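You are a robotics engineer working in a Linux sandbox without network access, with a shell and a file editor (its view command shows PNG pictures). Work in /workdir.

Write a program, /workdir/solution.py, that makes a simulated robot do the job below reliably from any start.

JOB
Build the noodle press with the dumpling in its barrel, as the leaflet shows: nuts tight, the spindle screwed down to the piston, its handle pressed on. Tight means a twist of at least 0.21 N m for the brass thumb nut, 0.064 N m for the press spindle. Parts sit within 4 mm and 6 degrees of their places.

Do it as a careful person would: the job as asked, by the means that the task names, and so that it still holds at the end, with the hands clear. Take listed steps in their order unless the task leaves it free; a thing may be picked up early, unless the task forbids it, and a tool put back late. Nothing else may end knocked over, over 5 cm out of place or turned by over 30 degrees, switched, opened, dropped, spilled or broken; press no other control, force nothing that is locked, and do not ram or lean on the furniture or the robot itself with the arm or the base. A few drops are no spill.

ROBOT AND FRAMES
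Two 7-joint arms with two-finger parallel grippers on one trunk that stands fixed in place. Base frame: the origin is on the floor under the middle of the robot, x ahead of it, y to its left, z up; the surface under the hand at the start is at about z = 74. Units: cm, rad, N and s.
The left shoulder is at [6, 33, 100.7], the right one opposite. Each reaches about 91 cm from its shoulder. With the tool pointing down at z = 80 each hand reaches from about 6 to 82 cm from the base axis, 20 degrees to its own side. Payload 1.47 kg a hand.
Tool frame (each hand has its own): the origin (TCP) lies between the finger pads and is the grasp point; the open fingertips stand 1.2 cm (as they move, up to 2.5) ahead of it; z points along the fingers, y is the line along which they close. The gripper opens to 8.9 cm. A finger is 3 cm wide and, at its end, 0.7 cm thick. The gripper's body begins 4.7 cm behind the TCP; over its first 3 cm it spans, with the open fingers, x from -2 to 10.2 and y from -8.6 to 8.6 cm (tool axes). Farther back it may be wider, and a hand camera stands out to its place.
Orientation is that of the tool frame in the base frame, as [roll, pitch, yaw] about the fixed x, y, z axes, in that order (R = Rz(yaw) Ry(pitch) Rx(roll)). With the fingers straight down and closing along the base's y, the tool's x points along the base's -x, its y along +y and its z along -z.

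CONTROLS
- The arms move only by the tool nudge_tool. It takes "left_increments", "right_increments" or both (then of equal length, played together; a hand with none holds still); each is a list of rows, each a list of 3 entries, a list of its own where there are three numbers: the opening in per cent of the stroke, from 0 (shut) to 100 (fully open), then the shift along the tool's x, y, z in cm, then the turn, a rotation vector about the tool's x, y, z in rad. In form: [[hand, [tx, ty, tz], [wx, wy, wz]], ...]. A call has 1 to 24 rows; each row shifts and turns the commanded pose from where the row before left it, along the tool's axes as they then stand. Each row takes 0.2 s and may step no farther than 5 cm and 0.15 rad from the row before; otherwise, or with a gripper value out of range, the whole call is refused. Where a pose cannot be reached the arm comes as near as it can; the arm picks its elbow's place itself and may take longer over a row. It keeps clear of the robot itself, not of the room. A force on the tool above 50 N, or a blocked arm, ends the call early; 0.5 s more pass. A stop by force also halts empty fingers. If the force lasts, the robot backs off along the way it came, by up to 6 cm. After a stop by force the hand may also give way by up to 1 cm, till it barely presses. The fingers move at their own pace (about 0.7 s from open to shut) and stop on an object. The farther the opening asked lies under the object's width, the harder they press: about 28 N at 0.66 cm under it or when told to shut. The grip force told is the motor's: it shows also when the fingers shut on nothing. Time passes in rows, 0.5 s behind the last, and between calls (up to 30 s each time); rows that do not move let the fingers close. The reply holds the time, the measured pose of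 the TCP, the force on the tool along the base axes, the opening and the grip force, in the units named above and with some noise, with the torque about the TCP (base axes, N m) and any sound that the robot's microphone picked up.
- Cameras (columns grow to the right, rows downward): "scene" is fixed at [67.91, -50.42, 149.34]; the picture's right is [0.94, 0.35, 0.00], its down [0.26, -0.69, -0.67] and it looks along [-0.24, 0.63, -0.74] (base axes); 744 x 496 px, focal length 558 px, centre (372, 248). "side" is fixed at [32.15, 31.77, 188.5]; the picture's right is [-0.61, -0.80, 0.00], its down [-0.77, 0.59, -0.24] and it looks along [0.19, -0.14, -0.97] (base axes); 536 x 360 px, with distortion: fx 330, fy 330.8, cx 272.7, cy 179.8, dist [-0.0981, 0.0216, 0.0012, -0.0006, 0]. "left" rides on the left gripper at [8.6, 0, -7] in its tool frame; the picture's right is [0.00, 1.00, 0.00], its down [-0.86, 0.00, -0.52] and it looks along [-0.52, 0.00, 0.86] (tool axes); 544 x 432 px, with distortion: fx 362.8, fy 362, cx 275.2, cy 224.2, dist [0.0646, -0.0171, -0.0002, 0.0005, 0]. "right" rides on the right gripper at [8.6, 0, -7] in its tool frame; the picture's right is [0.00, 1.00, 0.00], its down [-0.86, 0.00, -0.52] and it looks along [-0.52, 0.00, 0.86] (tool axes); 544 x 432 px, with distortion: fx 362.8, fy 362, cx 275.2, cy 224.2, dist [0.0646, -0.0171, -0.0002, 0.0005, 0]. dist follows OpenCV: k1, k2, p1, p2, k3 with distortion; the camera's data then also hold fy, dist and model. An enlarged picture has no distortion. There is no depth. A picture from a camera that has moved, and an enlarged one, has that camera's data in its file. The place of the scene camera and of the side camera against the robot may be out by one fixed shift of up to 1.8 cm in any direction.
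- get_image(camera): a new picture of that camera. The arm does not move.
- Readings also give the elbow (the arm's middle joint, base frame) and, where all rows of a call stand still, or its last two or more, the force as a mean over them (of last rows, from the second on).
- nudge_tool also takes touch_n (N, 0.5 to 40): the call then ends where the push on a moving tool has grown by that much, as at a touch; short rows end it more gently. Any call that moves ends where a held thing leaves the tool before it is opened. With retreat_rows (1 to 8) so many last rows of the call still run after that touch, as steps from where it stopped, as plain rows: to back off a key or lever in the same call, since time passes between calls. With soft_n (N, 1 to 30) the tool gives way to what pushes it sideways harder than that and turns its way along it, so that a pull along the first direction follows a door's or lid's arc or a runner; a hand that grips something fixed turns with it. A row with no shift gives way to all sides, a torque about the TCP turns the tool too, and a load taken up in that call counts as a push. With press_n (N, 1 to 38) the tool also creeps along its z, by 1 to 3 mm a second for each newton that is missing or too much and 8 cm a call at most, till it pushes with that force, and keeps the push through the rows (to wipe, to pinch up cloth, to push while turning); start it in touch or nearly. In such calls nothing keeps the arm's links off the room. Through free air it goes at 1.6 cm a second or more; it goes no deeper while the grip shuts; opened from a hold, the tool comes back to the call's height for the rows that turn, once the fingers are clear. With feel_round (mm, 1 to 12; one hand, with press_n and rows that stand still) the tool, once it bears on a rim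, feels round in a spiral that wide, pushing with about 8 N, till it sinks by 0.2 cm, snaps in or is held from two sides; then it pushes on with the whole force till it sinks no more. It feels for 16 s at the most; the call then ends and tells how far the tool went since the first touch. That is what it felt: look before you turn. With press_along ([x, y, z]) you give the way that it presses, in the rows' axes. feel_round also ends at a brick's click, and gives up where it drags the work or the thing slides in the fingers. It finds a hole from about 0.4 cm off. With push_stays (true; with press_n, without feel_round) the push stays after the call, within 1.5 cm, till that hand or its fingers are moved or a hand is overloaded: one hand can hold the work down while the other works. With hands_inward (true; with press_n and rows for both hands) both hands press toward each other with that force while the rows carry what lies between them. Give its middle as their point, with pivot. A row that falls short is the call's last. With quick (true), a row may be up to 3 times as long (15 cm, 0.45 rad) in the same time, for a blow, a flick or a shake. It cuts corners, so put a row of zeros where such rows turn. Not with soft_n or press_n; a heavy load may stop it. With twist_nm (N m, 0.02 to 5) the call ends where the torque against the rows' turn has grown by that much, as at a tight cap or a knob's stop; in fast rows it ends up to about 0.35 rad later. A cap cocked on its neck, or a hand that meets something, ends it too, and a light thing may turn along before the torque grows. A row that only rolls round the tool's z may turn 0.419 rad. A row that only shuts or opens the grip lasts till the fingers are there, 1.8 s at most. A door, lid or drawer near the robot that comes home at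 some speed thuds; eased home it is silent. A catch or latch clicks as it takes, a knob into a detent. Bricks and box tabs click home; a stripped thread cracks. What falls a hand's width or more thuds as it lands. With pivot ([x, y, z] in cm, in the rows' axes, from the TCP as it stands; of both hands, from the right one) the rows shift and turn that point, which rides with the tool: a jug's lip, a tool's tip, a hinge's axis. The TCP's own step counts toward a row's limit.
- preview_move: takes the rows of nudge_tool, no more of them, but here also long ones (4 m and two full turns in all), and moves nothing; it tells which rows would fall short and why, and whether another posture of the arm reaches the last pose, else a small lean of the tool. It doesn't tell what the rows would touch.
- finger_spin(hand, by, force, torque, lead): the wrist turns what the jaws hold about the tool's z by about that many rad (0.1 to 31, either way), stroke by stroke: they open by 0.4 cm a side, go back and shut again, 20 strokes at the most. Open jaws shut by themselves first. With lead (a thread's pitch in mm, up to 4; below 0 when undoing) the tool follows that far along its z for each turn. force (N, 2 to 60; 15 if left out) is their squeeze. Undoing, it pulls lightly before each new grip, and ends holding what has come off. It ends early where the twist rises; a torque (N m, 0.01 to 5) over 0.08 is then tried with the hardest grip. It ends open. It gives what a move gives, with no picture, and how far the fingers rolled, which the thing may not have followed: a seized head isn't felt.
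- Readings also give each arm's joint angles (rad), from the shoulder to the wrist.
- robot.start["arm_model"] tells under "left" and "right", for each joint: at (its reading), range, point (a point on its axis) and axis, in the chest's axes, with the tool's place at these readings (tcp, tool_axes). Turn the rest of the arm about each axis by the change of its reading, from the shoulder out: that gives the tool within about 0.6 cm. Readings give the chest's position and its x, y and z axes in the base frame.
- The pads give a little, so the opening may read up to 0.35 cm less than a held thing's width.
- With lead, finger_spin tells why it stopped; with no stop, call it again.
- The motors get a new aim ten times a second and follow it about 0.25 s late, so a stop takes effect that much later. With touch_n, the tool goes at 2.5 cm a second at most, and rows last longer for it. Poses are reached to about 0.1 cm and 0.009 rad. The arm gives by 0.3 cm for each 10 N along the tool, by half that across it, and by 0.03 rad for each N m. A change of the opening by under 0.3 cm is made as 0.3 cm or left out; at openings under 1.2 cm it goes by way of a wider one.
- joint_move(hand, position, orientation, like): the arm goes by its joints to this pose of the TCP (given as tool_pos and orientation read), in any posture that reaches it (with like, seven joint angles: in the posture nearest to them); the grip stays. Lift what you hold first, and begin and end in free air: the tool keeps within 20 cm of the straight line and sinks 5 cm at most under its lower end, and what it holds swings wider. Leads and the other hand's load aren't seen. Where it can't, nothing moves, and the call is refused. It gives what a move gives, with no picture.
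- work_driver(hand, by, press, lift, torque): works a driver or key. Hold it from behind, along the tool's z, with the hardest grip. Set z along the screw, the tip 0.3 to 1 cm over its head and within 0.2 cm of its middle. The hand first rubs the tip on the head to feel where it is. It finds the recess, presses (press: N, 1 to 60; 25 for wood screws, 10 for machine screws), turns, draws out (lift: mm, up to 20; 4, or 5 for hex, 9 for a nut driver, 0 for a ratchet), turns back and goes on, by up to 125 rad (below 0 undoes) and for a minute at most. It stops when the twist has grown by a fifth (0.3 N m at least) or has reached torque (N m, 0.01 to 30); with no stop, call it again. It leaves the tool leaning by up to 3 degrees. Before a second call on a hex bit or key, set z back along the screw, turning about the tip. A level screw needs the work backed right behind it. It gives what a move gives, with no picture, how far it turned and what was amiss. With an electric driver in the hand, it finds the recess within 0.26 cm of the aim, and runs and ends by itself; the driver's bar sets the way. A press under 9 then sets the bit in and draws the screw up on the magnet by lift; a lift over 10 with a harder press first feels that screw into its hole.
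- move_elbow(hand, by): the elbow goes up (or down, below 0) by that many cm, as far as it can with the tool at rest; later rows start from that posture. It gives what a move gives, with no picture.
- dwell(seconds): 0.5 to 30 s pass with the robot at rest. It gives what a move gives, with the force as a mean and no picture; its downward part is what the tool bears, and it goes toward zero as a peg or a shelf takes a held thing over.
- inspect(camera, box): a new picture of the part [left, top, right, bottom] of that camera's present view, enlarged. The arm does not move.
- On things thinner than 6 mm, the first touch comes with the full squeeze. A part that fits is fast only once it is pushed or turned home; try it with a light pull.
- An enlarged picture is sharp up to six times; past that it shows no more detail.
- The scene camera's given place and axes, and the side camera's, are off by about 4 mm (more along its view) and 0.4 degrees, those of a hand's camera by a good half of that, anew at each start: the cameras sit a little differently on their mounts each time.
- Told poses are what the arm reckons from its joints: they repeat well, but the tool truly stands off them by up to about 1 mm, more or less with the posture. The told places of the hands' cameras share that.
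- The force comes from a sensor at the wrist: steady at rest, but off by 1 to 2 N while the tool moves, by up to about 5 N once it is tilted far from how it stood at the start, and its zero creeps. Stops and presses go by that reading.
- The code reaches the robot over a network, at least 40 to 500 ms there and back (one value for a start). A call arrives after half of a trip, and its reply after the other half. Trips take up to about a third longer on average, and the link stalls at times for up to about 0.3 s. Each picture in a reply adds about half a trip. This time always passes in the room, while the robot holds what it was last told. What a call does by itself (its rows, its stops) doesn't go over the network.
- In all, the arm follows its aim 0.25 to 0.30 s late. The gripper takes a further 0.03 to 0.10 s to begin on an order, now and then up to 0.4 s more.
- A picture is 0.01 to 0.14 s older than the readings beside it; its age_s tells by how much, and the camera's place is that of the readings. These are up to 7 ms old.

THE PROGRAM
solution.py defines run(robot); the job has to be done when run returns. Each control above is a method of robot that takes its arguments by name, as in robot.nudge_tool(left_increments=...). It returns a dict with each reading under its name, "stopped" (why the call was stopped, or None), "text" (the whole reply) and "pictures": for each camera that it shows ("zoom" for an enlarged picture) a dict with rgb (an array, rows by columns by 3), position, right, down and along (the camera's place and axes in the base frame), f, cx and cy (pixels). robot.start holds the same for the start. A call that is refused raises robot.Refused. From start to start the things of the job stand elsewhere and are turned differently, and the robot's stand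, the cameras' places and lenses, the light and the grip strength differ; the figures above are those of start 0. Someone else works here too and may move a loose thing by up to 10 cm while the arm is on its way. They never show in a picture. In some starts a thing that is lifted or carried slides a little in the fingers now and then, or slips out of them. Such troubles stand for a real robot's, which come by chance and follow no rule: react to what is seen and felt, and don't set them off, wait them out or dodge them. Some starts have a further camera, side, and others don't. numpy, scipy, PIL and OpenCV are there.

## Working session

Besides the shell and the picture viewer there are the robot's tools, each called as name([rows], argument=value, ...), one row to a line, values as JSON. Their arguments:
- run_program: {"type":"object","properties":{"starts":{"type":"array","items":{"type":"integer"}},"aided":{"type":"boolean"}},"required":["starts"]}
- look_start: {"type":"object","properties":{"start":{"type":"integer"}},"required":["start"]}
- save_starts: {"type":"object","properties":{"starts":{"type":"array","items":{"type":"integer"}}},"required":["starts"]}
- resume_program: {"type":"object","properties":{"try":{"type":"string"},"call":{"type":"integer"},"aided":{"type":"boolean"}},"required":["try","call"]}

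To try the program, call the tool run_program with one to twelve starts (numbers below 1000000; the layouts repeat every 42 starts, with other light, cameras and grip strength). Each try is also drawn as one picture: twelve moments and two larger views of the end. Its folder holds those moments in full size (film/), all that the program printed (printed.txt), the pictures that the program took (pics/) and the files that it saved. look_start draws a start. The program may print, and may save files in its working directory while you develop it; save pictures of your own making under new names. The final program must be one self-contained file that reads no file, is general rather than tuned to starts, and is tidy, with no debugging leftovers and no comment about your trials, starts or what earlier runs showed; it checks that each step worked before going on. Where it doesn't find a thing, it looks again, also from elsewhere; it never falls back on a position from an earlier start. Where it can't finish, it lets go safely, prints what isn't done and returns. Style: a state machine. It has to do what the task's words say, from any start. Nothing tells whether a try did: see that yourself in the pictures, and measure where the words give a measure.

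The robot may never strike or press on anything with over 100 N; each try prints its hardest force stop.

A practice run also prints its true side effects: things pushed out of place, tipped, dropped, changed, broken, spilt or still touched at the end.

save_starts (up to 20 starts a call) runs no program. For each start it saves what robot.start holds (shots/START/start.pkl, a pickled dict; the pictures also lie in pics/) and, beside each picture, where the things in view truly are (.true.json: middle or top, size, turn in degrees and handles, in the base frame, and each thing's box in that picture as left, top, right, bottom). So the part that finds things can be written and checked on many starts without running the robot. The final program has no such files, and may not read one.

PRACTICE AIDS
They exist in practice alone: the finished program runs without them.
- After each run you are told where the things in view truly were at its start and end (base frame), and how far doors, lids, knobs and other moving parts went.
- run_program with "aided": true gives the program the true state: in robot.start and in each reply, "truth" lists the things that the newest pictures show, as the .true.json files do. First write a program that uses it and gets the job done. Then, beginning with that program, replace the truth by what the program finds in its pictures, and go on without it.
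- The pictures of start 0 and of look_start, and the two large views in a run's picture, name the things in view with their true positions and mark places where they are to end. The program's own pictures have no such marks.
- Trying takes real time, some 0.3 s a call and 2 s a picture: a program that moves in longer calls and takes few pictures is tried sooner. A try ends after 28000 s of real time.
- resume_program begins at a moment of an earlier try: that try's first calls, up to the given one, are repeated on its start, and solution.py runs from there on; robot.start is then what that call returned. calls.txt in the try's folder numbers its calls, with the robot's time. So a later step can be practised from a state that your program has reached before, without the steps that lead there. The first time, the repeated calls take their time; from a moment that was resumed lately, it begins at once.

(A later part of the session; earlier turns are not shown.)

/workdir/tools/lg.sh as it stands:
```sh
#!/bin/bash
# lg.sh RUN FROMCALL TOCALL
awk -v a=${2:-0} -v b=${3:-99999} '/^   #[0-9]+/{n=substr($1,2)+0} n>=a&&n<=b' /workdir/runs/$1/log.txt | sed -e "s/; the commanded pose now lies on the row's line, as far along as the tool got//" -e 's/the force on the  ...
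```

```bash
cd /workdir; bash tools/lg.sh 058_start141 58 66 | cut -c1-200;  bash tools/lg.sh 058_start141 141 156 | cut -c1-200; cat src/b_parts.py; sed -n 296,312p src/f_job.py
```

```text
 TRUE press leg [68.4, 15.1, 88.3] -89.0 0 [78.3, 98.2]
 track leg d[0.06 0. 0.] r[-0.09 0. 0.] -> [68.53 14.95 78.19] yaw 0.5 like 0.48
SEAT leg call 58 t 132 
 #59 [133.9] L nudge 3 {touch_n: 7} p[68.24 15.38 94.52] f[-0.4 0.6 -0.7] t[-0.04 -0.02 0.] w0.82 g28.2 q[0.55 1.74 -1.02] 
 #60 [137.7] L nudge 16 {touch_n: 5} p[68.24 15.44 92.96] f[-0.1 0.3 -0.4] t[-0.01 -0.07 0.01] w0.82 g27.7 q[0.55 1.76 -1.03] 
 #61 [140.8] L nudge 15 {touch_n: 4} p[68.24 15.46 92.17] f[-0.5 0.5 1.1] t[-0.04 0.01 0.01] w0.82 g28.2 q[0.55 1.77 -1.03] stopped in row 13 : TOUCH
 #62 [142.6] L nudge 6 p[68.17 15.43 92.16] f[-0.5 0.3 3.5] t[-0.05 0.04 0.] w0.82 g27.8 q[0.54 1.79 -1.] 
 gap -0.13
RELEASE leg call 62 t 143 
 #63 [145.7] L nudge 6 p[65.7 19.08 99.47] f[-0.5 0.4 0.6] t[-0.03 -0.04 0.02] w5.5 g0.1 q[0.57 1.82 -1.06] 
CHECK leg call 63 t 146 
 TRUE press leg [68.4, 15.1, 85.4] -90.0 0 [75.5, 95.4]
 #65 [147.4] L nudge 5 p[66.62 17.94 109.51] f[-0.5 0.6 0.8] t[-0.06 -0.03 -0.01] w5.5 g0.1 q[0.56 1.55 -0.93] 
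 TRUE press leg [68.4, 15.1, 85.4] -90.0 0 [75.5, 95.4]
 track foot+ d[0.01 0.03 -0.] r[0. 0. 0.07] -> [61.28 15.02 74.] yaw 0.7 like 0.72
 track leg d[0.04 -0.04 0.01] r[0.19 -0.45 0.] -> [68.52 15.07 75.51] yaw 0.7 like 0.70
CHOOSE leg call 66 t 147 
REACH leg call 66 t 147 right lean 30 facing 315->315 
 #141 [325.9] R nudge 2 p[57.7 20.81 97.34] f[0.1 -0.1 -1.5] t[0.03 0.02 0.01] w0.74 g27.7 q[0.56 0.48 -1.2] 
GAUGE leg call 141 t 326 
 #142 [327.9] R nudge 7 p[55.25 20.09 97.27] f[0.1 -0.2 -1.5] t[0.03 0.01 0.] w0.74 g28.0 q[0.41 1.43 -0.52] 
 #143 [333.3] R nudge 24 {touch_n: 5} p[55.23 19.96 94.46] f[0.2 -0.1 -1.6] t[0.03 0.03 0.] w0.74 g27.9 q[0.41 1.47 -0.54] 
 #144 [338.9] R nudge 24 {touch_n: 5} p[55.23 20.01 92.06] f[0.1 0.1 0.2] t[0.1 0.05 0.02] w0.74 g28.0 q[0.41 1.5 -0.55] stopped in row 24 : TOUCH
 #145 [339.9] R nudge 2 p[55.2 20.01 97.21] f[0.1 -0.1 -1.7] t[0.03 0.02 0.] w0.74 g27.9 q[0.42 1.43 -0.53] 
ALIGN leg call 145 t 340 
 #146 [341.3] R nudge 4 p[60.66 20.35 102.46] f[0.2 -0.2 -1.2] t[0.02 0.02 0.] w0.74 g28.6 q[0.4 0.98 -0.54] 
 TRUE press leg [60.8, 20.8, 95.8] 27.0 2 [85.8, 105.8]
 track leg d[-0.03 -0.15 -0.] r[-0.54 0.14 0.] -> [60.74 20.7 85.8] yaw 117.2 like 0.53
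 track foot+ d[0.07 -0.03 -0.] r[0. 0. 0.15] -> [61.29 15.38 74.] yaw -2.4 like 0.60
 #148 [347.1] R nudge 24 {touch_n: 7} p[57.87 21.47 95.04] f[0.3 -0.1 -1.4] t[0. 0.04 0.01] w0.74 g28.2 q[0.4 1.27 -0.54] 
 #149 [348.1] R nudge 1 {touch_n: 7} p[57.86 21.48 94.69] f[0.2 -0.1 -1.3] t[0.01 0.02 0.01] w0.74 g27.9 q[0.4 1.27 -0.54] 
 TRUE press leg [57.9, 21.9, 88.0] 28.0 2 [78.0, 98.0]
 track leg d[-0.12 -0.19 -0.06] r[-0.31 0.25 0.] -> [57.8 21.63 77.97] yaw 117.7 like 0.50
SEAT leg call 150 t 348 
 #151 [349.5] R nudge 3 {touch_n: 7} p[57.95 21.62 94.44] f[0.2 -0.2 -1.6] t[0.03 0.02 0.01] w0.74 g27.4 q[0.4 1.26 -0.53] 
 #152 [352.4] R nudge 16 {touch_n: 5} p[57.98 21.56 93.84] f[0.4 0. 0.3] t[0.1 0.01 0.03] w0.74 g28.3 q[0.4 1.28 -0.54] stopped in row 12 : TOUCH
 #153 [354.0] R nudge 3 {touch_n: 7} p[57.88 21.85 94.51] f[0.2 -0.2 -1.3] t[0.02 0.03 0.02] w0.74 g27.4 q[0.4 1.26 -0.53] 
 #154 [356.8] R nudge 16 {touch_n: 5} p[57.88 21.87 93.84] f[0.3 0. 0.4] t[0.06 -0.03 0.01] w0.74 g27.9 q[0.4 1.27 -0.53] stopped in row 11 : TOUCH
 #155 [358.3] R nudge 3 {touch_n: 7} p[58.07 21.41 94.42] f[0.3 -0.2 -1.3] t[0.01 0.03 0.02] w0.74 g28.2 q[0.4 1.27 -0.53] 
 #156 [361.2] R nudge 15 {touch_n: 5} p[58.06 21.49 93.86] f[0.5 0.1 0.2] t[0.07 0. 0.02] w0.74 g27.7 q[0.4 1.28 -0.54] stopped in row 11 : TOUCH


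# ------------------------------------------------------------------------------- parts

TABLE = 74.0        # height of the table's top
TRAY = 74.4         # height of the trays' floors
RIM = 75.4          # height of the trays' rims
LEG_CIRCLE = 7.2    # from the press's axis to its legs
DISH_WALL = 0.64    # how far from its axis the fingers lie on the dish's wall
CORNERS = [polar(LEG_CIRCLE, k * THIRD) for k in range(3)]


def tube(radius, z0, z1, **rest):
    return Prism([(z0, radius), (z1, radius)], **rest)


def square(side):
    return [polar(side / math.sqrt(2), (k + 0.5) * math.pi / 2) for k in range(4)]


SHAPES = {
    "foot": Shape(
        Prism([(0, 9.8), (1.0, 9.8), (1.4, 9.3)]), tube(4.8, 1.4, 1.7), tube(4.42, 1.6, 1.7, hole=True),
        *[tube(1.4, 1.4, 3.2, corners=[c]) for c in CORNERS],
        *[tube(0, 0.5, 3.2, corners=square(1.02), pose=upright(c, heading(c)), hole=True) for c in CORNERS],
        period=THIRD),
    "dish": Shape(Prism([(0, 4.2), (1.7, 5.2)]), Prism([(0.25, 4.0), (1.7, 5.05)], hole=True)),
    "leg": Shape(
        tube(0, 0, 1.7, corners=square(1.0)), tube(0.83, 1.7, 7.68), Prism([(7.68, 0.39), (19.9, 0.39)])),
    "plate": Shape(
        tube(1.6, 0, 0.8, corners=CORNERS), tube(3.07, 0, 0.8, hole=True),
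        *[tube(0.44, 0, 0.8, corners=[c], hole=True) for c in CORNERS], period=THIRD),
    "cup": Shape(tube(3.01, 0, 2.38), tube(3.49, 0.8, 1.0), tube(2.74, 0.42, 2.38, hole=True)),
    "barrel": Shape(tube(2.68, 0, 6.18), tube(2.39, 0, 6.18, hole=True)),
    "dumpling": Shape(
        Prism([(0, 1.3), (0.1, 1.7), (0.4, 2.0), (0.8, 2.1), (2.6, 2.1), (3.0, 2.0), (3.3, 1.7), (3.4, 1.3)]),
        smooth=True),
    "piston": Shape(tube(2.3, 0, 1.2), tube(0.79, 1.2, 5.15)),
    "sleeve": Shape(tube(0.79, 0, 9.48), tube(0.44, 0, 9.48, hole=True)),
    "yoke": Shape(
        *[tube(1.25, 0, 0.8, corners=[(0, 0, 0), c]) for c in CORNERS], tube(1.68, 0, 1.95),
        tube(0.7, 0, 1.95, hole=True), *[tube(0.44, 0, 0.8, corners=[c], hole=True) for c in CORNERS],
        period=THIRD),
    "nut": Shape(tube(0.75, 0, 0.42), tube(1.35, 0.42, 1.38), tube(0.44, 0, 1.38, hole=True)),
    "spindle": Shape(tube(0.65, 0, 6.05), tube(1.46, 6.05, 7.25), tube(0.49, 7.25, 8.5)),
    "handle": Shape(
        tube(1.08, 0, 2.47),
        *[tube(radius, start, end, pose=Pose(1.75 * UP, rot([side * math.pi / 2, 0, 0])))
          for side in (-1, 1) for radius, start, end in ((0.37, 0.5, 3.1), (0.78, 3.0, 7.5))],
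        period=math.pi),
    "holder": Shape(tube(1.3, 0, 2.0)),
    "pin": Shape(tube(0.4, 0, 2.0)),
}
STANDS = {"leg": "holder", "spindle": "holder", "sleeve": "pin"}    # what keeps the slim parts upright on the tray


@dataclass(eq=False)
class Body:
    """A part and where it is believed to be."""
    kind: str
    pose: Pose

    @property
    def shape(self):
        return SHAPES[self.kind]

    @property
    def middle(self):
        return self.pose(self.shape.middle)

    @property
    def top(self):
        return self.pose(self.shape.height * UP)

    @property
    def skin(self):
        return self.pose(self.shape.skin)

    @property
    def is_toppled(self):
        return self.pose.tilt > 0.8


@dataclass
class Thread:
    home: float     # height of the part's underside above the table when it is tight
    pitch: float
    tight: float    # the least twist that it has to take


@dataclass
class Step:
    """One picture of the leaflet."""
    kind: str
    guide: str              # the part that it goes on or in
    seat: float             # height of its underside above the table where it is let go
    entry: float            # how far it slides along its guide on the way there
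    width: float            # between the pads
    opening: float          # of the fingers as they come and go
    tips: float             # height of the lowest fingertip above its underside
    leans: tuple = (0,)     # of the hand that holds it, in degrees
    pushes: tuple = (8, 8)  # the forces that seat it, tried in turn; none: it is left to slide in
    squeeze: float = 0.0    # the opening asked as the fingers close
    count: int = 1
    thread: Thread = None
    turns: tuple = ()       # how far it is turned either way, in that order, where it does not go in
    probes: tuple = ()      # flat spots beside its place, on which its lower end can be felt
    falls: tuple = ()       # the tilts, in degrees, at which it may lie after a fall

    @property
    def overlap(self):
        """How far the fingers reach down the part, and so how far it can slide in them."""
        return SHAPES[self.kind].height - self.tips

    @property
    def back(self):
        """How far along its axis the hand comes in on the part."""
        return self.overlap + 2.5

    @property
    def sag(self):
        """The extra room that is kept under a slim part, which may have slid unseen."""
        return 2.0 if self.kind in STANDS else 0.0


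LEAFLET = [
    Step("dish", "foot", 1.4, 0.6, 0.5, 1.6, 1.06, (1, -1), pushes=(4, 4)),
    Step("leg", "foot", 1.5, 1.7, 0.8, 5.5, 13.7, (0, 15, 30, 40), pushes=(4, 4, 14), count=3,
         turns=tuple(np.arange(0.07, math.pi / 4, 0.07)), probes=((0, 3, -0.1), (0, -3, -0.1))),
    Step("plate", "leg", 9.2, 12.2, 2.54, 3.5, 0.15, turns=(0.02,)),
    Step("cup", "plate", 9.2, 0.8, 6.04, 7.8, 1.15, (0, 15, -15), falls=(109, 180)),
    Step("barrel", "cup", 9.6, 2.0, 5.35, 7.3, 3.2, (0, 15, -15, 30)),
    Step("dumpling", "barrel", 14.2, 1.6, 4.2, 5.8, 1.8, (0, 15, -15, 30), pushes=(), squeeze=3.72,
         falls=(90,)),
    Step("piston", "barrel", 13.0, 2.8, 1.6, 3.5, 3.1, (0, 15, -15, 25), pushes=(3, 3), falls=(111,)),
    Step("sleeve", "leg", 10.0, 11.4, 1.58, 3.5, 5.3, (0, 15, 30, 40), count=3),
    Step("yoke", "leg", 19.5, 1.9, 3.38, 5.0, 0.95, (0, 8, -8), turns=(0.02,)),
    Step("nut", "leg", 21.04, 0.4, 2.77, 4.4, 0.3, (0, 10, -10, 20), pushes=(4, 4), count=3,
         thread=Thread(20.3, 0.125, 0.21), falls=(90, 180)),
    Step("spindle", "yoke", 20.35, 1.15, 2.89, 4.6, 4.1, (0, 15, 30, 40), pushes=(4, 4),
         thread=Thread(18.2, 0.35, 0.064), probes=[polar(3.2, k * THIRD, -0.05) for k in range(3)]),
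    Step("handle", "spindle", 25.5, 1.2, 2.2, 4.0, 0.9, (0, 10, -10, 20, -20), pushes=(19, 19)),
]
STEPS = {step.kind: step for step in LEAFLET}
        arm, best = self.arm, (math.inf, None)
        for aside in asides:
            over = self.hover(1.1, aside)
            lifted = arm.pose + (over.p[2] - arm.pose.p[2]) * UP
            if not arm.follow([lifted, *arm.between(lifted, over), self.hover(0.5, aside)], touch_n=7):
                self.lower(max(self.step.entry - 0.9, 0) - 0.1, 5, 0.1)
            self.check_hold()
            best = min(best, (self.gap() + 0.6 * norm(aside.p), aside), key=first)
            if self.has_entered():
                break
        return best[1]

    def seat(self):
        arm, step = self.arm, self.step
        shifts = [Pose(), *(Pose(polar(0.16, k * math.pi / 3)) for k in (0, 3, 1, 4, 2, 5))]
        if step.kind == "handle":
            shifts += [Pose(polar(0.3, k * math.pi / 5)) for k in range(10)]
```

```bash
cd /workdir; cat src/c_vision.py
```

```text
# ------------------------------------------------------------------------------ vision

CAMERA = np.array([8.6, 0.0, -7.0])      # a hand camera's place in the tool frame
SIGHT = np.array([-0.516, 0.0, 0.856])   # and the way it looks
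FAINT, LIKELY, CLEAR = 0.27, 0.36, 0.45  # the likeness of a part that may be there, that is, and that is in plain view


def fingertip(width):
    """How far the fingertips stand ahead of the TCP at an opening."""
    return math.sqrt(5.5 ** 2 - (width / 2 - 0.9) ** 2) - 3.0


def hand_boxes(width):
    """The hand as boxes in the tool frame, [lowest corner, highest corner]; fingers first."""
    end, half = fingertip(width), width / 2
    knuckle = min(half + 5.3, 0.27 * width + 6.2)
    finger = [[(-1.5, half, end - 1), (1.5, half + 0.7, end)],
              [(-1.5, half, end - 4.2), (1.5, half + 1.5, end - 1)],
              [(-1.2, half + 0.3, end - 6), (1.2, half + 2.8, end - 3.0)],
              [(-0.7, half + 1, end - 10), (0.7, knuckle, end - 5.5)]]
    mirrored = [[(lo[0], -hi[1], lo[2]), (hi[0], -lo[1], hi[2])] for lo, hi in finger]
    return np.array(finger + mirrored + [
        [(-2.6, -5.1, -8), (2.6, 5.1, -4.7)], [(-3.6, -5.1, -16), (3.6, 5.1, -8)],
        [(-5.5, -1.6, -12), (-3.2, 1.6, -8.4)], [(-5, -5, -30), (5, 5, -16)],
        [(3.6, -0.5, -13), (7.1, 0.5, -10)], [(7.1, -0.5, -12), (8.5, 0.5, -9)],
        [(7.6, -1.2, -10), (11, 1.2, -6.7)]], float)


class View:
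    """A picture without distortion, its camera's pose, and the hand that carries the camera."""

    def __init__(self, picture, tool, width, mount):
        self.f, self.centre = picture["f"], np.array([picture["cx"], picture["cy"]])
        rgb = np.ascontiguousarray(picture["rgb"], np.uint8)
        if "dist" in picture:
            def matrix(fy):
                return np.array([[self.f, 0, picture["cx"] - 0.5], [0, fy, picture["cy"] - 0.5], [0, 0, 1]])
            maps = cv2.initUndistortRectifyMap(matrix(picture.get("fy", self.f)), np.array(picture["dist"], float),
                                               None, matrix(self.f), rgb.shape[1::-1], cv2.CV_32FC1)
            rgb = cv2.remap(rgb, *maps, cv2.INTER_LINEAR, borderMode=cv2.BORDER_REPLICATE)
        self.rgb = cv2.GaussianBlur(rgb.astype(np.float32), (0, 0), 0.8)
        self.tone = np.sqrt(self.rgb + 4)
        self.size = np.array(rgb.shape[1::-1])
        axes = np.array([picture[key] for key in ("right", "down", "along")], float).T
        self.told = Pose(picture["position"], Rotation.from_matrix(axes).as_matrix())
        self.tool, self.width, self.fields = tool, width, {}
        self.remount(mount)

    def remount(self, mount):
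        """Corrects the camera's pose by a shift and a turn in the tool frame."""
        R, self.mount = self.tool.R, mount.copy()
        self.camera = Pose(self.told.p + R @ mount[:3], rot(R @ mount[3:]) @ self.told.R)

    def at(self, tool):
        """The same camera with the hand elsewhere, to tell what it would show."""
        view = copy.copy(self)
        view.tool, view.camera = tool, tool @ self.tool.inverse() @ self.camera
        return view

    def project(self, points):
        """Pixel coordinates and depths of points."""
        local = self.camera.local(points)
        depth = np.maximum(local[..., 2], 0.1)
        return local[..., :2] * (self.f / depth[..., None]) + self.centre - 0.5, depth

    def normals(self, points, tangents):
        """Unit normals, in the picture, of edges through points."""
        normals = np.cross(self.camera.local(points), tangents @ self.camera.R)[..., :2]
        return normals / (norm(normals, axis=-1, keepdims=True) + 1e-9)

    def shows(self, points):
        """Which points lie in the picture and not behind the fingers."""
        pixels, depth = self.project(points)
        shown = ((pixels > 9) & (pixels < self.size - 10)).all(-1) & (depth > 1)
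        rays = self.tool.local(points) - CAMERA + 1e-9
        for box in hand_boxes(self.width)[:8]:
            low, high = (box[0] - CAMERA) / rays, (box[1] - CAMERA) / rays
            enter, leave = np.minimum(low, high).max(-1), np.maximum(low, high).min(-1)
            shown &= (enter > leave) | (enter > 0.98)
        return shown

    @staticmethod
    def sample(image, pixels):
        found = cv2.remap(image, pixels.reshape(-1, pixels.shape[-2], 2).astype(np.float32), None, cv2.INTER_LINEAR)
        return found.reshape(*pixels.shape[:-1], -1)

    def colours(self, points):
        return self.sample(self.rgb, self.project(points)[0])

    def field(self, blur):
        """The edges' direction at each pixel, as a doubled angle's cosine and sine; zero where none."""
        blur = round(2 ** (round(2 * math.log2(max(blur, 0.7))) / 2), 1)
        if blur not in self.fields:
            tone = cv2.GaussianBlur(self.tone, (0, 0), max(0.3 * blur, 0.3))
            dx, dy = cv2.Sobel(tone, -1, 1, 0, scale=0.125), cv2.Sobel(tone, -1, 0, 1, scale=0.125)
            xx, yy, xy = ((a * b).sum(-1) for a, b in ((dx, dx), (dy, dy), (dx, dy)))
            tensor = cv2.GaussianBlur(np.dstack([xx - yy, 2 * xy, xx + yy]), (0, 0), blur)
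            floor = 2 * np.median(tensor[::4, ::4, 2]) + 0.02 / blur
            self.fields[blur] = tensor[..., :2] / (tensor[..., 2:] + floor)
        return self.fields[blur]

    def agreement(self, pixels, normals, blur):
        """How well the picture's edges run as expected at the pixels: 1 fully, 0 by chance."""
        found = self.sample(self.field(blur), pixels)
        x, y = normals[..., 0], normals[..., 1]
        return found[..., 0] * (x * x - y * y) + found[..., 1] * 2 * x * y

    def nearest_edges(self, pixels, normals, reach):
        """Distances in pixels along the normals to the likeliest edge, and weights for them."""
        steps = np.linspace(-1, 1, 33) * reach[:, None]
        line = pixels[:, None] + steps[..., None] * normals[:, None]
        aside = normals[:, None, ::-1] * [1, -1]
        ahead, behind = (sum(self.sample(self.rgb, line + shift * aside + side * normals[:, None])
                             for shift in (-1.5, 0, 1.5)) / 3 for side in (1, -1))
        strength = norm(ahead - behind, axis=-1) / (2 * np.sqrt(ahead.mean((1, 2)) + 4)[:, None])
        peak = np.zeros(strength.shape, bool)
        peak[:, 1:-1] = (strength[:, 1:-1] > strength[:, :-2]) & (strength[:, 1:-1] >= strength[:, 2:])
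        trust = strength ** 2 / (strength ** 2 + 0.25)
        likely = peak * trust * strength ** 0.3 * np.exp(-2 * np.linspace(-1, 1, 33) ** 2)
        best, rows = np.clip(likely.argmax(1), 1, 31), np.arange(len(pixels))
        before, at, after = (strength[rows, best + k] for k in (-1, 0, 1))
        fine = np.clip((before - after) / (2 * (before - 2 * at + after) - 1e-9), -0.5, 0.5)
        return steps[rows, best] + fine * reach / 16, (peak * trust)[rows, best]


def outline(bodies, view, others=()):
    """The bodies' edges that nothing known hides in a view: points and tangents."""
    found, eye = [], view.camera.p
    for body in bodies:
        points, tangents = body.shape.edges(body.pose.local(eye))
        points, tangents = body.pose(points), tangents @ body.pose.R.T
        shown = visible(points, view, {*bodies, *others} - {body})
        found.append((points[shown], tangents[shown]))
    return tuple(np.concatenate(each) for each in zip(*found))


def visible(points, view, bodies):
    """Which points a view shows past some bodies."""
    shown = view.shows(points)
    for body in bodies:
        if shown.any():
            shown[shown] = ~screens(body, points[shown], view.camera.p)
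    return shown


def screens(body, points, eye):
    """Which points a body hides from eye."""
    points, eye = body.pose.local(points), body.pose.local(eye)
    rays = eye - points + 1e-9
    low, high = (body.shape.skin.min(0) - points) / rays, (body.shape.skin.max(0) - points) / rays
    enter = np.maximum(np.minimum(low, high).max(1), 0.1 / norm(rays, axis=1))
    leave = np.minimum(np.maximum(low, high).min(1), 1)
    near, hidden = enter < leave, np.zeros(len(points), bool)
    if near.any():
        along = np.linspace(enter[near], leave[near], 20).T
        hidden[near] = body.shape.distance(points[near, None] + along[..., None] * rays[near, None]).min(1) < 0
    return hidden


def balance(normals):
    """Weights that let edges of all directions count alike, so that mere stripes score nothing."""
    sector = (np.arctan2(normals[:, 1], normals[:, 0]) * 4 / math.pi).round().astype(int) % 4
    weights = 1 / (np.bincount(sector)[sector] + 4)
    return weights / weights.sum()


def likeness(views, bodies, others=()):
    """How well the views' edges agree with the bodies', up to 1; None where too little shows."""
    scores = []
    for view in views:
        points, tangents = outline(bodies, view, others)
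        if len(points) >= 16:
            (pixels, depth), normals = view.project(points), view.normals(points, tangents)
            scores.append(view.agreement(pixels, normals, 0.05 * view.f / depth.mean()) @ balance(normals))
    return float(np.mean(scores)) if scores else None


class Group:
    """Bodies that move as one, by about `play` along and about the axes of `frame`."""

    def __init__(self, bodies, play, frame=None):
        self.bodies, self.play = bodies, np.array(play, float)
        self.frame = frame or upright(bodies[0].pose.p)
        self.motion = Pose()

    def move(self, amount):
        motion = self.frame @ Pose(amount[:3], rot(amount[3:])) @ self.frame.inverse()
        for body in self.bodies:
            body.pose = motion @ self.motion.inverse() @ body.pose
        self.motion = motion

    def pulls(self, view, points, tangents, reach):
        """How each edge point's error depends on the group's and the camera's motion; errors; weights."""
        points, tangents = self.motion(points), tangents @ self.motion.R.T
        (pixels, depth), normals = view.project(points), view.normals(points, tangents)
        errors, weights = view.nearest_edges(pixels, normals, np.maximum(reach * view.f / depth, 3))
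        across = np.c_[normals, -((pixels - view.centre) * normals).sum(1) / view.f] @ view.camera.R.T
        own = np.c_[across @ self.frame.R, np.cross(points - self.motion(self.frame.p), across) @ self.frame.R]
        mount = -np.c_[across @ view.tool.R, np.cross(points - view.camera.p, across) @ view.tool.R]
        return own, mount, errors * depth / view.f, weights / (0.02 + 0.003 * depth) ** 2


def fit(views, groups, reach, others=(), mount_play=np.zeros(6)):
    """Moves the groups onto the edges within reach in the views.

    With mount_play the camera's pose on the hand is fitted as well, and returned.
    """
    play = np.concatenate([group.play for group in groups] + [mount_play])
    free, x = play > 0, np.r_[np.zeros(6 * len(groups)), views[0].mount if views else np.zeros(6)]
    others = [*others, *(body for group in groups for body in group.bodies)]
    for turn in range(7):
        if turn in (0, 3):
            edges = []
            for (k, group), view in itertools.product(enumerate(groups), views):
                points, tangents = outline(group.bodies, view, others)
                if len(points):
                    edges.append((k, view, group.motion.local(points), tangents @ group.motion.R))
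        if not edges:
            break
        found = []
        for k, view, points, tangents in edges:
            own, mount, errors, weights = groups[k].pulls(view, points, tangents, reach)
            rows = np.zeros((len(own), len(play)))
            rows[:, 6 * k:6 * k + 6], rows[:, -6:] = own, mount
            found.append((rows[:, free], errors, weights))
        rows, errors, weights = (np.concatenate(each) for each in zip(*found))
        step, prior = np.zeros(free.sum()), play[free] ** -2
        for scale in np.array([1, 0.5, 0.3, 0.25]) * reach:
            weight = weights / (1 + ((errors - rows @ step) / scale) ** 2) ** 2
            step = np.linalg.solve(rows.T * weight @ rows + np.diag(prior),
                                   rows.T @ (weight * errors) - prior * x[free])
        x[free] += step
        for k, group in enumerate(groups):
            group.move(x[6 * k:6 * k + 6])
        if mount_play.any():
            for view in views:
                view.remount(x[-6:])
        reach = max(0.6 * reach, 0.12)
    return x[-6:]


def sample_edges(points, tangents, weights, count):
    """So many of some edge points and their tangents, drawn by weight."""
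    few = np.searchsorted(np.cumsum(weights), (np.arange(count) + 0.5) / count)
    return points[few], tangents[few]


def best_move(views, bodies, moves, step, others):
    """That one of some moves, about step apart, after which bodies agree best with the views."""
    turns, shifts = np.array([move.R.T for move in moves]), np.array([move.p for move in moves])
    scores = np.zeros(len(moves))
    for view in views:
        points, tangents = outline(bodies, view, others)
        if len(points):
            points, tangents = sample_edges(points, tangents, balance(view.normals(points, tangents)), 160)
            placed = points @ turns + shifts[:, None]
            pixels, depth = view.project(placed)
            normals = view.normals(placed, tangents @ turns)
            scores += view.agreement(pixels, normals, 0.4 * step * view.f / depth.mean()).mean(1)
    return moves[scores.argmax()]


def track(views, bodies, frame, play, moves, step, doubt, others):
    """Fits bodies where they are believed to be, or after one of some moves if that is better by doubt.

    Returns their likeness; where they do not show that is zero, and they stay as they were.
    """
    start, best = [body.pose for body in bodies], (FAINT, None)
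    for move, handicap in ((Pose(), 0), (best_move(views, bodies, moves, step, others), doubt)):
        for body, pose in zip(bodies, start):
            body.pose = move @ pose
        for reach in (2 * step, 0.25):
            fit(views, [Group(bodies, play, move @ frame)], reach, others)
        score = (likeness(views, bodies, others) or 0) - handicap
        if score > best[0]:
            best = (score, [body.pose for body in bodies])
    for body, pose in zip(bodies, best[1] or start):
        body.pose = pose
    return best[0] if best[1] else 0.0


def follow_sliding(views, bodies, step, count, others):
    """Tracks bodies that may have slid on their support, by up to count steps each way."""
    frame, has_yaw = upright(bodies[0].pose.p), bool(bodies[0].shape.period or bodies[0].is_toppled)
    shifts, turn = np.arange(-count, count + 1) * step, step / LEG_CIRCLE * has_yaw
    moves = [frame @ upright([x, y, 0], yaw) @ frame.inverse()
             for x, y, yaw in itertools.product(shifts, shifts, np.unique(np.arange(-3, 4) * turn))]
    return track(views, bodies, frame, [2 * step, 2 * step, 0, 0, 0, turn / 3], moves, step, 0.02, others)


def follow_leaning(views, body, others):
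    """Tracks a body that may have ridden up in its seat and tilted."""
    frame, tilts = upright(body.pose.p), np.linspace(-0.3, 0.3, 31)
    moves = [frame @ Pose(lift * UP, rot([x, y, 0])) @ frame.inverse()
             for x, y, lift in itertools.product(tilts, tilts, (0, 0.5, 1))]
    return track(views, [body], frame, [0.3, 0.3, 0.3, 0.04, 0.04, 0], moves, 0.4, 0.02, others)


def grid(centre, span, step, z):
    """Level points within span of centre, as rows by columns."""
    xs, ys = (middle + np.arange(-half, half + step / 2, step) for middle, half in zip(centre, span))
    return np.stack(np.broadcast_arrays(xs[:, None], ys, z), -1)


def grid_scores(views, kind, rest, places, yaws, step):
    """For each place and yaw, how well a part that rests there in pose `rest` agrees with the views."""
    @functools.cache
    def edges(slant, bearing):
        towards = rot(bearing * UP) @ rot([0, slant, 0])
        points, tangents = shape.edges(rest.local(35 * towards[:, 2]))
        points, tangents = rest(points), tangents @ rest.R.T
        return sample_edges(points, tangents, balance(tangents @ towards), 40)

    shape, total, count = SHAPES[kind], np.zeros((len(places), len(yaws))), np.zeros(len(places))
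    is_round, is_lying = len(yaws) == 1, abs(rest.R[2, 2]) < 0.99
    for view in views:
        rays = view.camera.p - places
        slants = np.round(np.arctan2(norm(rays[:, :2], axis=1), rays[:, 2]) / 0.25) * 0.25 * (is_round or is_lying)
        shown = view.shows(places + rest(shape.middle)[2] * UP)
        for slant in np.unique(slants[shown]):
            some = np.flatnonzero(shown & (slants == slant))
            blur = 0.5 * step * view.f / norm(rays[some], axis=1).mean()
            for k, yaw in enumerate(yaws):
                points, tangents = edges(slant, round(wrap(heading(rays[some].mean(0)) - yaw) * 3) / 3 * is_lying)
                turns = np.arctan2(rays[some, 1], rays[some, 0]) if is_round else np.array([yaw])
                turns = rot(turns[:, None] * UP).transpose(0, 2, 1)
                placed = places[some, None] + points @ turns
                normals = view.normals(placed, tangents @ turns)
                total[some, k] += view.agreement(view.project(placed)[0], normals, blur).mean(1)
            count[some] += 1
    return total / (count[:, None] + 0.3)


def is_pale(views, body, in_brass=False):
    """Whether the top of a body shows whitish; brass round it makes it darker and yellower."""
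    spots = body.middle + [polar(1.2, angle, 1.2) for angle in range(6)]
    red, _, blue = np.median([view.colours(spots) for view in views] or np.zeros((1, 1, 3)), (0, 1))
    brightness, blueness = (10, 0.43) if in_brass else (80, 0.6)
    return red > brightness and blueness * red < blue < 1.25 * red


def brassy_spots(views, centre, span, others):
    """The spot near centre, if any, that looks yellower than the wood in every view that shows it past the others."""
    places = grid(centre, (span, span), 0.4, TRAY + 0.8)
    least = np.full(places.shape[:2], np.inf)
    for view in views:
        red, green, blue = np.moveaxis(np.log(view.colours(places) + 10), -1, 0)
        shown = visible(places.reshape(-1, 3), view, others).reshape(least.shape)
        tint, wood = 2 * green - red - blue, shown & (red > blue + 0.2)
        if wood.any():
            tint = cv2.blur(shown * np.clip(tint - np.median(tint[wood]), 0, 0.4), (4, 4))
            least = np.where(shown, np.minimum(least, tint), least)
    least = np.nan_to_num(least, posinf=0)
    return list(places[least >= max(least.max(), 0.13)][:1])


def socket_yaw(views, foot):
    """The yaw at which the foot's sockets lie on dark spots."""
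    yaws = np.arange(-THIRD / 2, THIRD / 2, 0.01)
    probes = np.array([polar(radius, k * math.pi / 3, 3.2) for radius in (0.25, 1.05) for k in range(6)])
    spots = foot.pose.p + [[polar(LEG_CIRCLE, yaw + k * THIRD) + probes for k in range(3)] for yaw in yaws]
    scores = np.zeros(len(yaws))
    for view in views:
        tone = np.log(view.colours(spots).sum(-1) + 15)
        contrast = np.median(tone[..., 6:], -1) - tone[..., :6].mean(-1)
        scores += (np.clip(contrast, -0.3, 1) * view.shows(spots).all(-1)).sum(1)
    return yaws[scores.argmax()]


def search(views, kind, rest, centre, span, floor, most, others):
    """The likeliest places of a part within span of centre, as (likeness, body).

    The part rests in pose `rest` on floor(places), which is not a number where it cannot be.
    """
    shape = SHAPES[kind]
    period = shape.period if abs(rest.R[2, 2]) > 0.99 else 2 * math.pi
    size = norm(rest(shape.skin)[:, :2], axis=1).max()
    step = min(max(0.4, size / 8), 1.0, min(span) / 15)
    places, found = grid(centre, span, step, 0).reshape(-1, 3), []
    places[:, 2] = floor(places)
    places = places[~np.isnan(places[:, 2])]
    yaws = np.arange(0, period, step / size) if period else [0.0]
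    scores = grid_scores(views, kind, rest, places, yaws, step)
    while len(found) < most and scores.max(initial=0) > 0.08:
        at, turn = np.unravel_index(scores.argmax(), scores.shape)
        scores[norm(places - places[at], axis=1) < 1.5] = 0
        near = grid(places[at], (step, step), step / 3, places[at, 2]).reshape(-1, 3)
        turns = yaws[turn] + np.linspace(-1, 1, 7) * step / size if period else yaws
        fine = grid_scores(views, kind, rest, near, turns, step / 2)
        at, turn = np.unravel_index(fine.argmax(), fine.shape)
        body = Body(kind, upright(near[at], turns[turn]) @ rest)
        seeing = [view for view in views if view.shows(body.middle)]
        if kind == "foot":
            fit(seeing, [Group([body], [0.5, 0.5, 0, 0, 0, 0])], 0.5, others)
            body.pose = upright(body.pose.p, socket_yaw(views, body))
        fit(seeing, [Group([body], [0.5, 0.5, 0, 0, 0, 0.1 * bool(period)])], 0.4, others)
        score = likeness(seeing, [body], others) or 0.0
        found.append((score if kind != "dumpling" or is_pale(seeing, body) else 0.0, body))
    return found


class Tray:
    """The rectangle of a blue tray."""

    def __init__(self, corners):
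        self.pose = upright([*corners.mean(0), 0], wrap(heading(corners[1] - corners[0]), math.pi / 2))
        self.half = np.abs(self.pose.local(np.c_[corners, np.zeros(4)])).mean(0)[:2]
        x, y = self.half - 0.45
        self.rim = self.pose(tube(0, 0, 0, corners=[(x, y), (-x, y), (-x, -y), (x, -y)]).ring(RIM, 0, 0.5)[0])

    def depth(self, points):
        """How far inside the tray points lie."""
        return (self.half - np.abs(self.pose.local(points)[..., :2])).min(-1)


def find_trays(views, centre, span):
    places = grid(centre, span, 0.3, (TRAY + RIM) / 2)
    votes = np.zeros(places.shape[:2])
    for view in views:
        red, _, blue = np.moveaxis(view.colours(places), -1, 0)
        votes += view.shows(places) * np.where(blue > 1.25 * red + 5, 1, -1)
    mask, trays = (votes > 0).astype(np.uint8), []
    for operation, size in ((cv2.MORPH_OPEN, 3), (cv2.MORPH_CLOSE, 11), (cv2.MORPH_OPEN, 7)):
        mask = cv2.morphologyEx(mask, operation, np.ones((size, size), np.uint8))
    for contour in cv2.findContours(mask, cv2.RETR_EXTERNAL, cv2.CHAIN_APPROX_NONE)[0]:
        if cv2.contourArea(cv2.convexHull(contour)) * 0.3 ** 2 > 300:
            points = places[contour[:, 0, 1], contour[:, 0, 0], :2]
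            trays.append(Tray(cv2.boxPoints(cv2.minAreaRect(points.astype(np.float32))).astype(float)))
    return trays
```

```bash
cd /workdir; for r in 134:70:100 142:88:120; do IFS=: read s a b <<< $r; echo == $s; bash tools/lg.sh 058_start$s $a $b | cut -c1-180 | grep -v "3 {touch_n: 7"; done; cat /tmp/v.py
```

```text
== 134
 #70 [177.9] R nudge 16 p[66. -8.61 102.31] f[0. 0.4 0.1] t[-0.04 0. 0.] w5.49 g0.1 q[0.14 0.98 1.58] 
 TRUE press leg [67.2, -11.0, 84.4] -90.0 0 [74.5, 94.4]
 track leg d[-0.04 -0.05 0.] r[0. 0. 0.] -> [67.24 -10.91 74.5] yaw 0.0 like 0.54
 #72 [180.1] R nudge 3 p[65.97 -8.79 99.45] f[-0.2 0.5 0.6] t[-0.04 -0.02 -0.01] w5.49 g0.1 q[0.14 1.12 1.61] 
 TRUE press leg [67.2, -11.0, 84.4] -90.0 0 [74.5, 94.4]
 track leg d[0.01 -0.06 0.] r[0. 0. 0.] -> [67.25 -10.96 74.5] yaw 0.0 like 0.58
GRASP leg call 73 t 180 
 #74 [185.3] R nudge 19 {touch_n: 7} p[67.15 -10.7 91.11] f[-0.2 0.4 0.5] t[-0.03 -0.02 0.] w5.49 g0.0 q[0.12 1.29 1.63] 
 #75 [186.8] R nudge 1 p[67.15 -10.72 91.03] f[-0.4 0.2 0.7] t[-0.03 0. 0.] w0.81 g27.7 q[0.12 1.3 1.63] 
 #76 [188.6] R nudge 5 p[67.14 -10.67 94.64] f[0.1 0.5 -1.3] t[-0.04 0.02 -0.01] w0.81 g27.8 q[0.12 1.23 1.61] 
ALIGN leg call 76 t 189 
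 #77 [193.1] R nudge 18 p[52.37 20.92 99.14] f[0.7 -0.3 -1.7] t[-0.02 0.09 0.02] w0.81 g27.8 q[0.62 1.09 -0.01] 
 TRUE press leg [52.5, 21.1, 92.5] 34.0 0 [82.6, 102.5]
 track leg d[0.06 0.04 0.05] r[-0.34 0.23 -0.] -> [52.51 21.22 82.66] yaw 120.1 like 0.52
 track foot+ d[0.12 0.07 -0.] r[0. 0. 0.08] -> [56.23 15.1 74.] yaw -0.0 like 0.71
 #79 [197.7] R nudge 14 {touch_n: 7} p[52.52 21.12 94.66] f[-0.4 0.6 -1.2] t[-0.1 -0.05 -0.02] w0.81 g27.6 q[0.6 1.18 0.01] 
 TRUE press leg [52.6, 21.3, 88.1] 34.0 0 [78.1, 98.0]
 track leg d[-0.08 0.01 0.01] r[-0.2 0.27 0.] -> [52.61 21.41 78.19] yaw 120.1 like 0.61
SEAT leg call 80 t 198 
 #82 [203.1] R nudge 16 {touch_n: 5} p[52.49 21.06 93.51] f[-0.1 0.5 0.7] t[-0.03 -0.05 -0.03] w0.81 g28.0 q[0.6 1.21 0.02] stopped in row 12 : TOUCH
 #84 [208.1] R nudge 15 {touch_n: 5} p[52.46 21.2 93.53] f[0.2 0.7 0.6] t[-0.02 -0.03 -0.02] w0.81 g28.0 q[0.59 1.2 0.01] stopped in row 12 : TOUCH
 #86 [213.0] R nudge 15 {touch_n: 5} p[52.58 20.86 93.5] f[-0.2 0.4 1.2] t[-0.02 0. -0.02] w0.81 g27.8 q[0.59 1.22 0.] stopped in row 11 : TOUCH
 #88 [217.9] R nudge 15 {touch_n: 5} p[52.42 21.05 93.53] f[-0.1 0.7 0.7] t[0.01 -0.04 -0.02] w0.81 g27.8 q[0.59 1.22 0.01] stopped in row 12 : TOUCH
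 #90 [222.9] R nudge 15 {touch_n: 5} p[52.57 21.07 93.53] f[-0.5 0.9 1.2] t[0. 0.03 -0.03] w0.81 g27.7 q[0.58 1.19 0.] stopped in row 12 : TOUCH
 #92 [227.8] R nudge 15 {touch_n: 5} p[52.47 20.96 93.49] f[-0.2 1.1 0.9] t[0.13 0.11 -0.01] w0.81 g27.8 q[0.58 1.22 0.] stopped in row 11 : TOUCH
 #94 [233.1] R nudge 16 {touch_n: 5} p[52.59 21.18 93.54] f[-0.2 0.7 0.9] t[-0.05 0.04 -0.02] w0.81 g27.9 q[0.57 1.18 0.] stopped in row 13 : TOUCH
 #96 [238.7] R nudge 15 {touch_n: 5} p[52.58 21.09 92.79] f[-0.2 0.5 -0.6] t[-0.05 0.04 0.] w0.81 g28.0 q[0.55 1.22 0.08] 
 #97 [241.9] R nudge 16 {touch_n: 4} p[52.59 21.11 92.13] f[-0.3 0.3 0.9] t[-0.03 0.04 0.] w0.81 g27.5 q[0.55 1.23 0.08] stopped in row 11 : TOUCH
 #98 [243.9] R nudge 6 p[52.61 21.06 92.13] f[-1.8 0.1 2.9] t[0.05 0.12 0.02] w0.81 g27.9 q[0.56 1.24 0.04] 
 gap 0.16
RELEASE leg call 98 t 244 
 #99 [246.8] R nudge 6 p[51.38 19.19 100.38] f[-0.1 0.3 0.3] t[-0.04 -0.01 -0.01] w5.51 g0.0 q[0.59 1.21 0.01] 
CHECK leg call 99 t 247 
 TRUE press leg [52.6, 21.3, 85.4] 29.0 0 [75.5, 95.4]
== 142
 #88 [209.0] R nudge 1 p[44. -58.93 110.02] f[0.6 0.8 0.7] t[-0.11 0.09 -0.01] w5.47 g0.0 q[-0.38 1.72 0.02] 
 #89 [212.2] L nudge 12 p[44. 58.98 109.98] f[0. 0. -0.4] t[0.01 -0.01 0.02] w5.47 g0.0 q[-0.64 1.73 0.03] 
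 #90 [217.0] R nudge 16 p[69.67 -13.56 102.38] f[0.6 0.5 0.1] t[-0.07 0.1 -0.05] w5.47 g0.1 q[0.07 1.32 0.38] 
 TRUE press leg [72.2, -13.5, 84.4] -90.0 0 [74.5, 94.4]
 track leg d[0.01 0.04 0.] r[0. 0. 0.] -> [72.28 -13.49 74.5] yaw 0.0 like 0.58
 #92 [219.0] R nudge 3 p[69.79 -13.45 99.3] f[0.5 0.6 0.7] t[-0.08 0.1 -0.04] w5.47 g0.0 q[0.07 1.39 0.38] 
 TRUE press leg [72.2, -13.5, 84.4] -90.0 0 [74.5, 94.4]
 track leg d[-0.04 0.02 0.] r[0. 0. 0.] -> [72.24 -13.47 74.5] yaw 0.0 like 0.66
GRASP leg call 93 t 219 
 #94 [224.0] R nudge 19 {touch_n: 7} p[71.94 -13.54 91.04] f[0.4 0.8 0.3] t[-0.11 0.07 -0.06] w5.47 g0.1 q[0.06 1.42 0.39] 
 #95 [225.6] R nudge 1 p[71.98 -13.59 91.06] f[0.1 1. 0.4] t[-0.12 0.1 -0.06] w0.8 g27.8 q[0.06 1.42 0.39] 
 #96 [227.4] R nudge 5 p[71.96 -13.52 94.66] f[0.5 0.7 -1.4] t[-0.1 0.08 -0.06] w0.8 g28.0 q[0.07 1.36 0.38] 
ALIGN leg call 96 t 227 
 #97 [231.0] R nudge 13 p[55.17 13.87 99.03] f[0.7 0.6 -1.3] t[-0.12 0.1 -0.01] w0.8 g27.9 q[0.37 1.31 -0.2] 
 TRUE press leg [55.3, 14.1, 92.4] -27.0 0 [82.5, 102.4]
 track leg d[0.19 0.01 -0.01] r[0.38 -0.24 -0.01] -> [55.34 14.11 82.46] yaw 59.1 like 0.45
 track foot+ d[0.15 -0.14 -0.] r[0. 0. -0.14] -> [59.16 20.15 74.] yaw -1.2 like 0.69
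 TRUE press leg [55.4, 13.9, 88.1] -27.0 0 [78.1, 98.0]
 track leg d[-0.12 -0.06 -0.03] r[0.18 0.15 -0.] -> [55.45 13.79 78.15] yaw 59.0 like 0.55
 track foot+ d[-0.01 0.01 -0.] r[0. 0. -0.02] -> [59.15 20.16 74.] yaw -1.2 like 0.69
SEAT leg call 100 t 235 
 #102 [240.8] R nudge 15 {touch_n: 5} p[55.33 13.82 93.51] f[0.8 0.8 0.3] t[-0.05 0.03 -0.02] w0.8 g27.6 q[0.35 1.44 -0.19] stopped in row 14 : TOUCH
 #104 [245.6] R nudge 16 {touch_n: 5} p[55.14 13.72 93.78] f[1. 1. 0.7] t[-0.11 0.09 0.] w0.8 g27.5 q[0.35 1.43 -0.19] stopped in row 11 : TOUCH
 #106 [251.0] R nudge 15 {touch_n: 5} p[55.49 14. 93.5] f[1.3 0.7 0.4] t[-0.06 0.11 0.] w0.8 g28.1 q[0.35 1.41 -0.2] stopped in row 14 : TOUCH
 #108 [255.8] R nudge 16 {touch_n: 5} p[55.41 13.66 93.78] f[1.1 0.9 0.9] t[-0.08 0.11 0.01] w0.8 g27.4 q[0.36 1.42 -0.2] stopped in row 11 : TOUCH
 #110 [261.0] R nudge 15 {touch_n: 5} p[55.17 13.83 93.53] f[1.4 0.8 0.] t[-0.04 0.03 0.] w0.8 g27.5 q[0.35 1.44 -0.19] stopped in row 13 : TOUCH
 #112 [266.0] R nudge 15 {touch_n: 5} p[55.43 13.82 93.5] f[0.8 0.7 0.4] t[-0.03 0.08 -0.02] w0.8 g28.2 q[0.35 1.42 -0.19] stopped in row 12 : TOUCH
 #114 [271.3] R nudge 16 {touch_n: 5} p[55.18 13.83 93.51] f[1.4 0.5 1.] t[-0.11 0.06 -0.01] w0.8 g27.6 q[0.35 1.44 -0.19] stopped in row 14 : TOUCH
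 #116 [277.6] R nudge 15 {touch_n: 5} p[55.23 13.85 92.89] f[1. -0.6 -1.3] t[-0.19 -0.06 -0.03] w0.8 g27.5 q[0.33 1.44 -0.11] 
 #117 [281.1] R nudge 16 {touch_n: 4} p[55.29 13.9 92.09] f[1.6 -0.3 0.7] t[-0.12 0.1 0.01] w0.8 g27.7 q[0.33 1.45 -0.11] stopped in row 14 : TOUCH
 #118 [283.1] R nudge 6 p[55.27 13.92 92.09] f[1.2 -0.8 2.7] t[-0.22 -0.05 0.] w0.8 g27.8 q[0.34 1.44 -0.16] 
 gap -0.01
 #120 [285.6] R nudge 1 p[55.27 13.9 92.09] f[0.8 0.5 0.5] t[-0.1 0.13 0.] w1.2 g0.0 q[0.34 1.44 -0.16] 
from vis import *
run=sys.argv[1]; ns=list(map(int,sys.argv[2:])); L=looks(run); ims=[]
for n in ns:
    job,arm,v=getlook(L[n]); ims.append(draw(v,job.scene.loose+job.scene.press,k=1.2))
sheet(ims,3,'/tmp/o.png')
```

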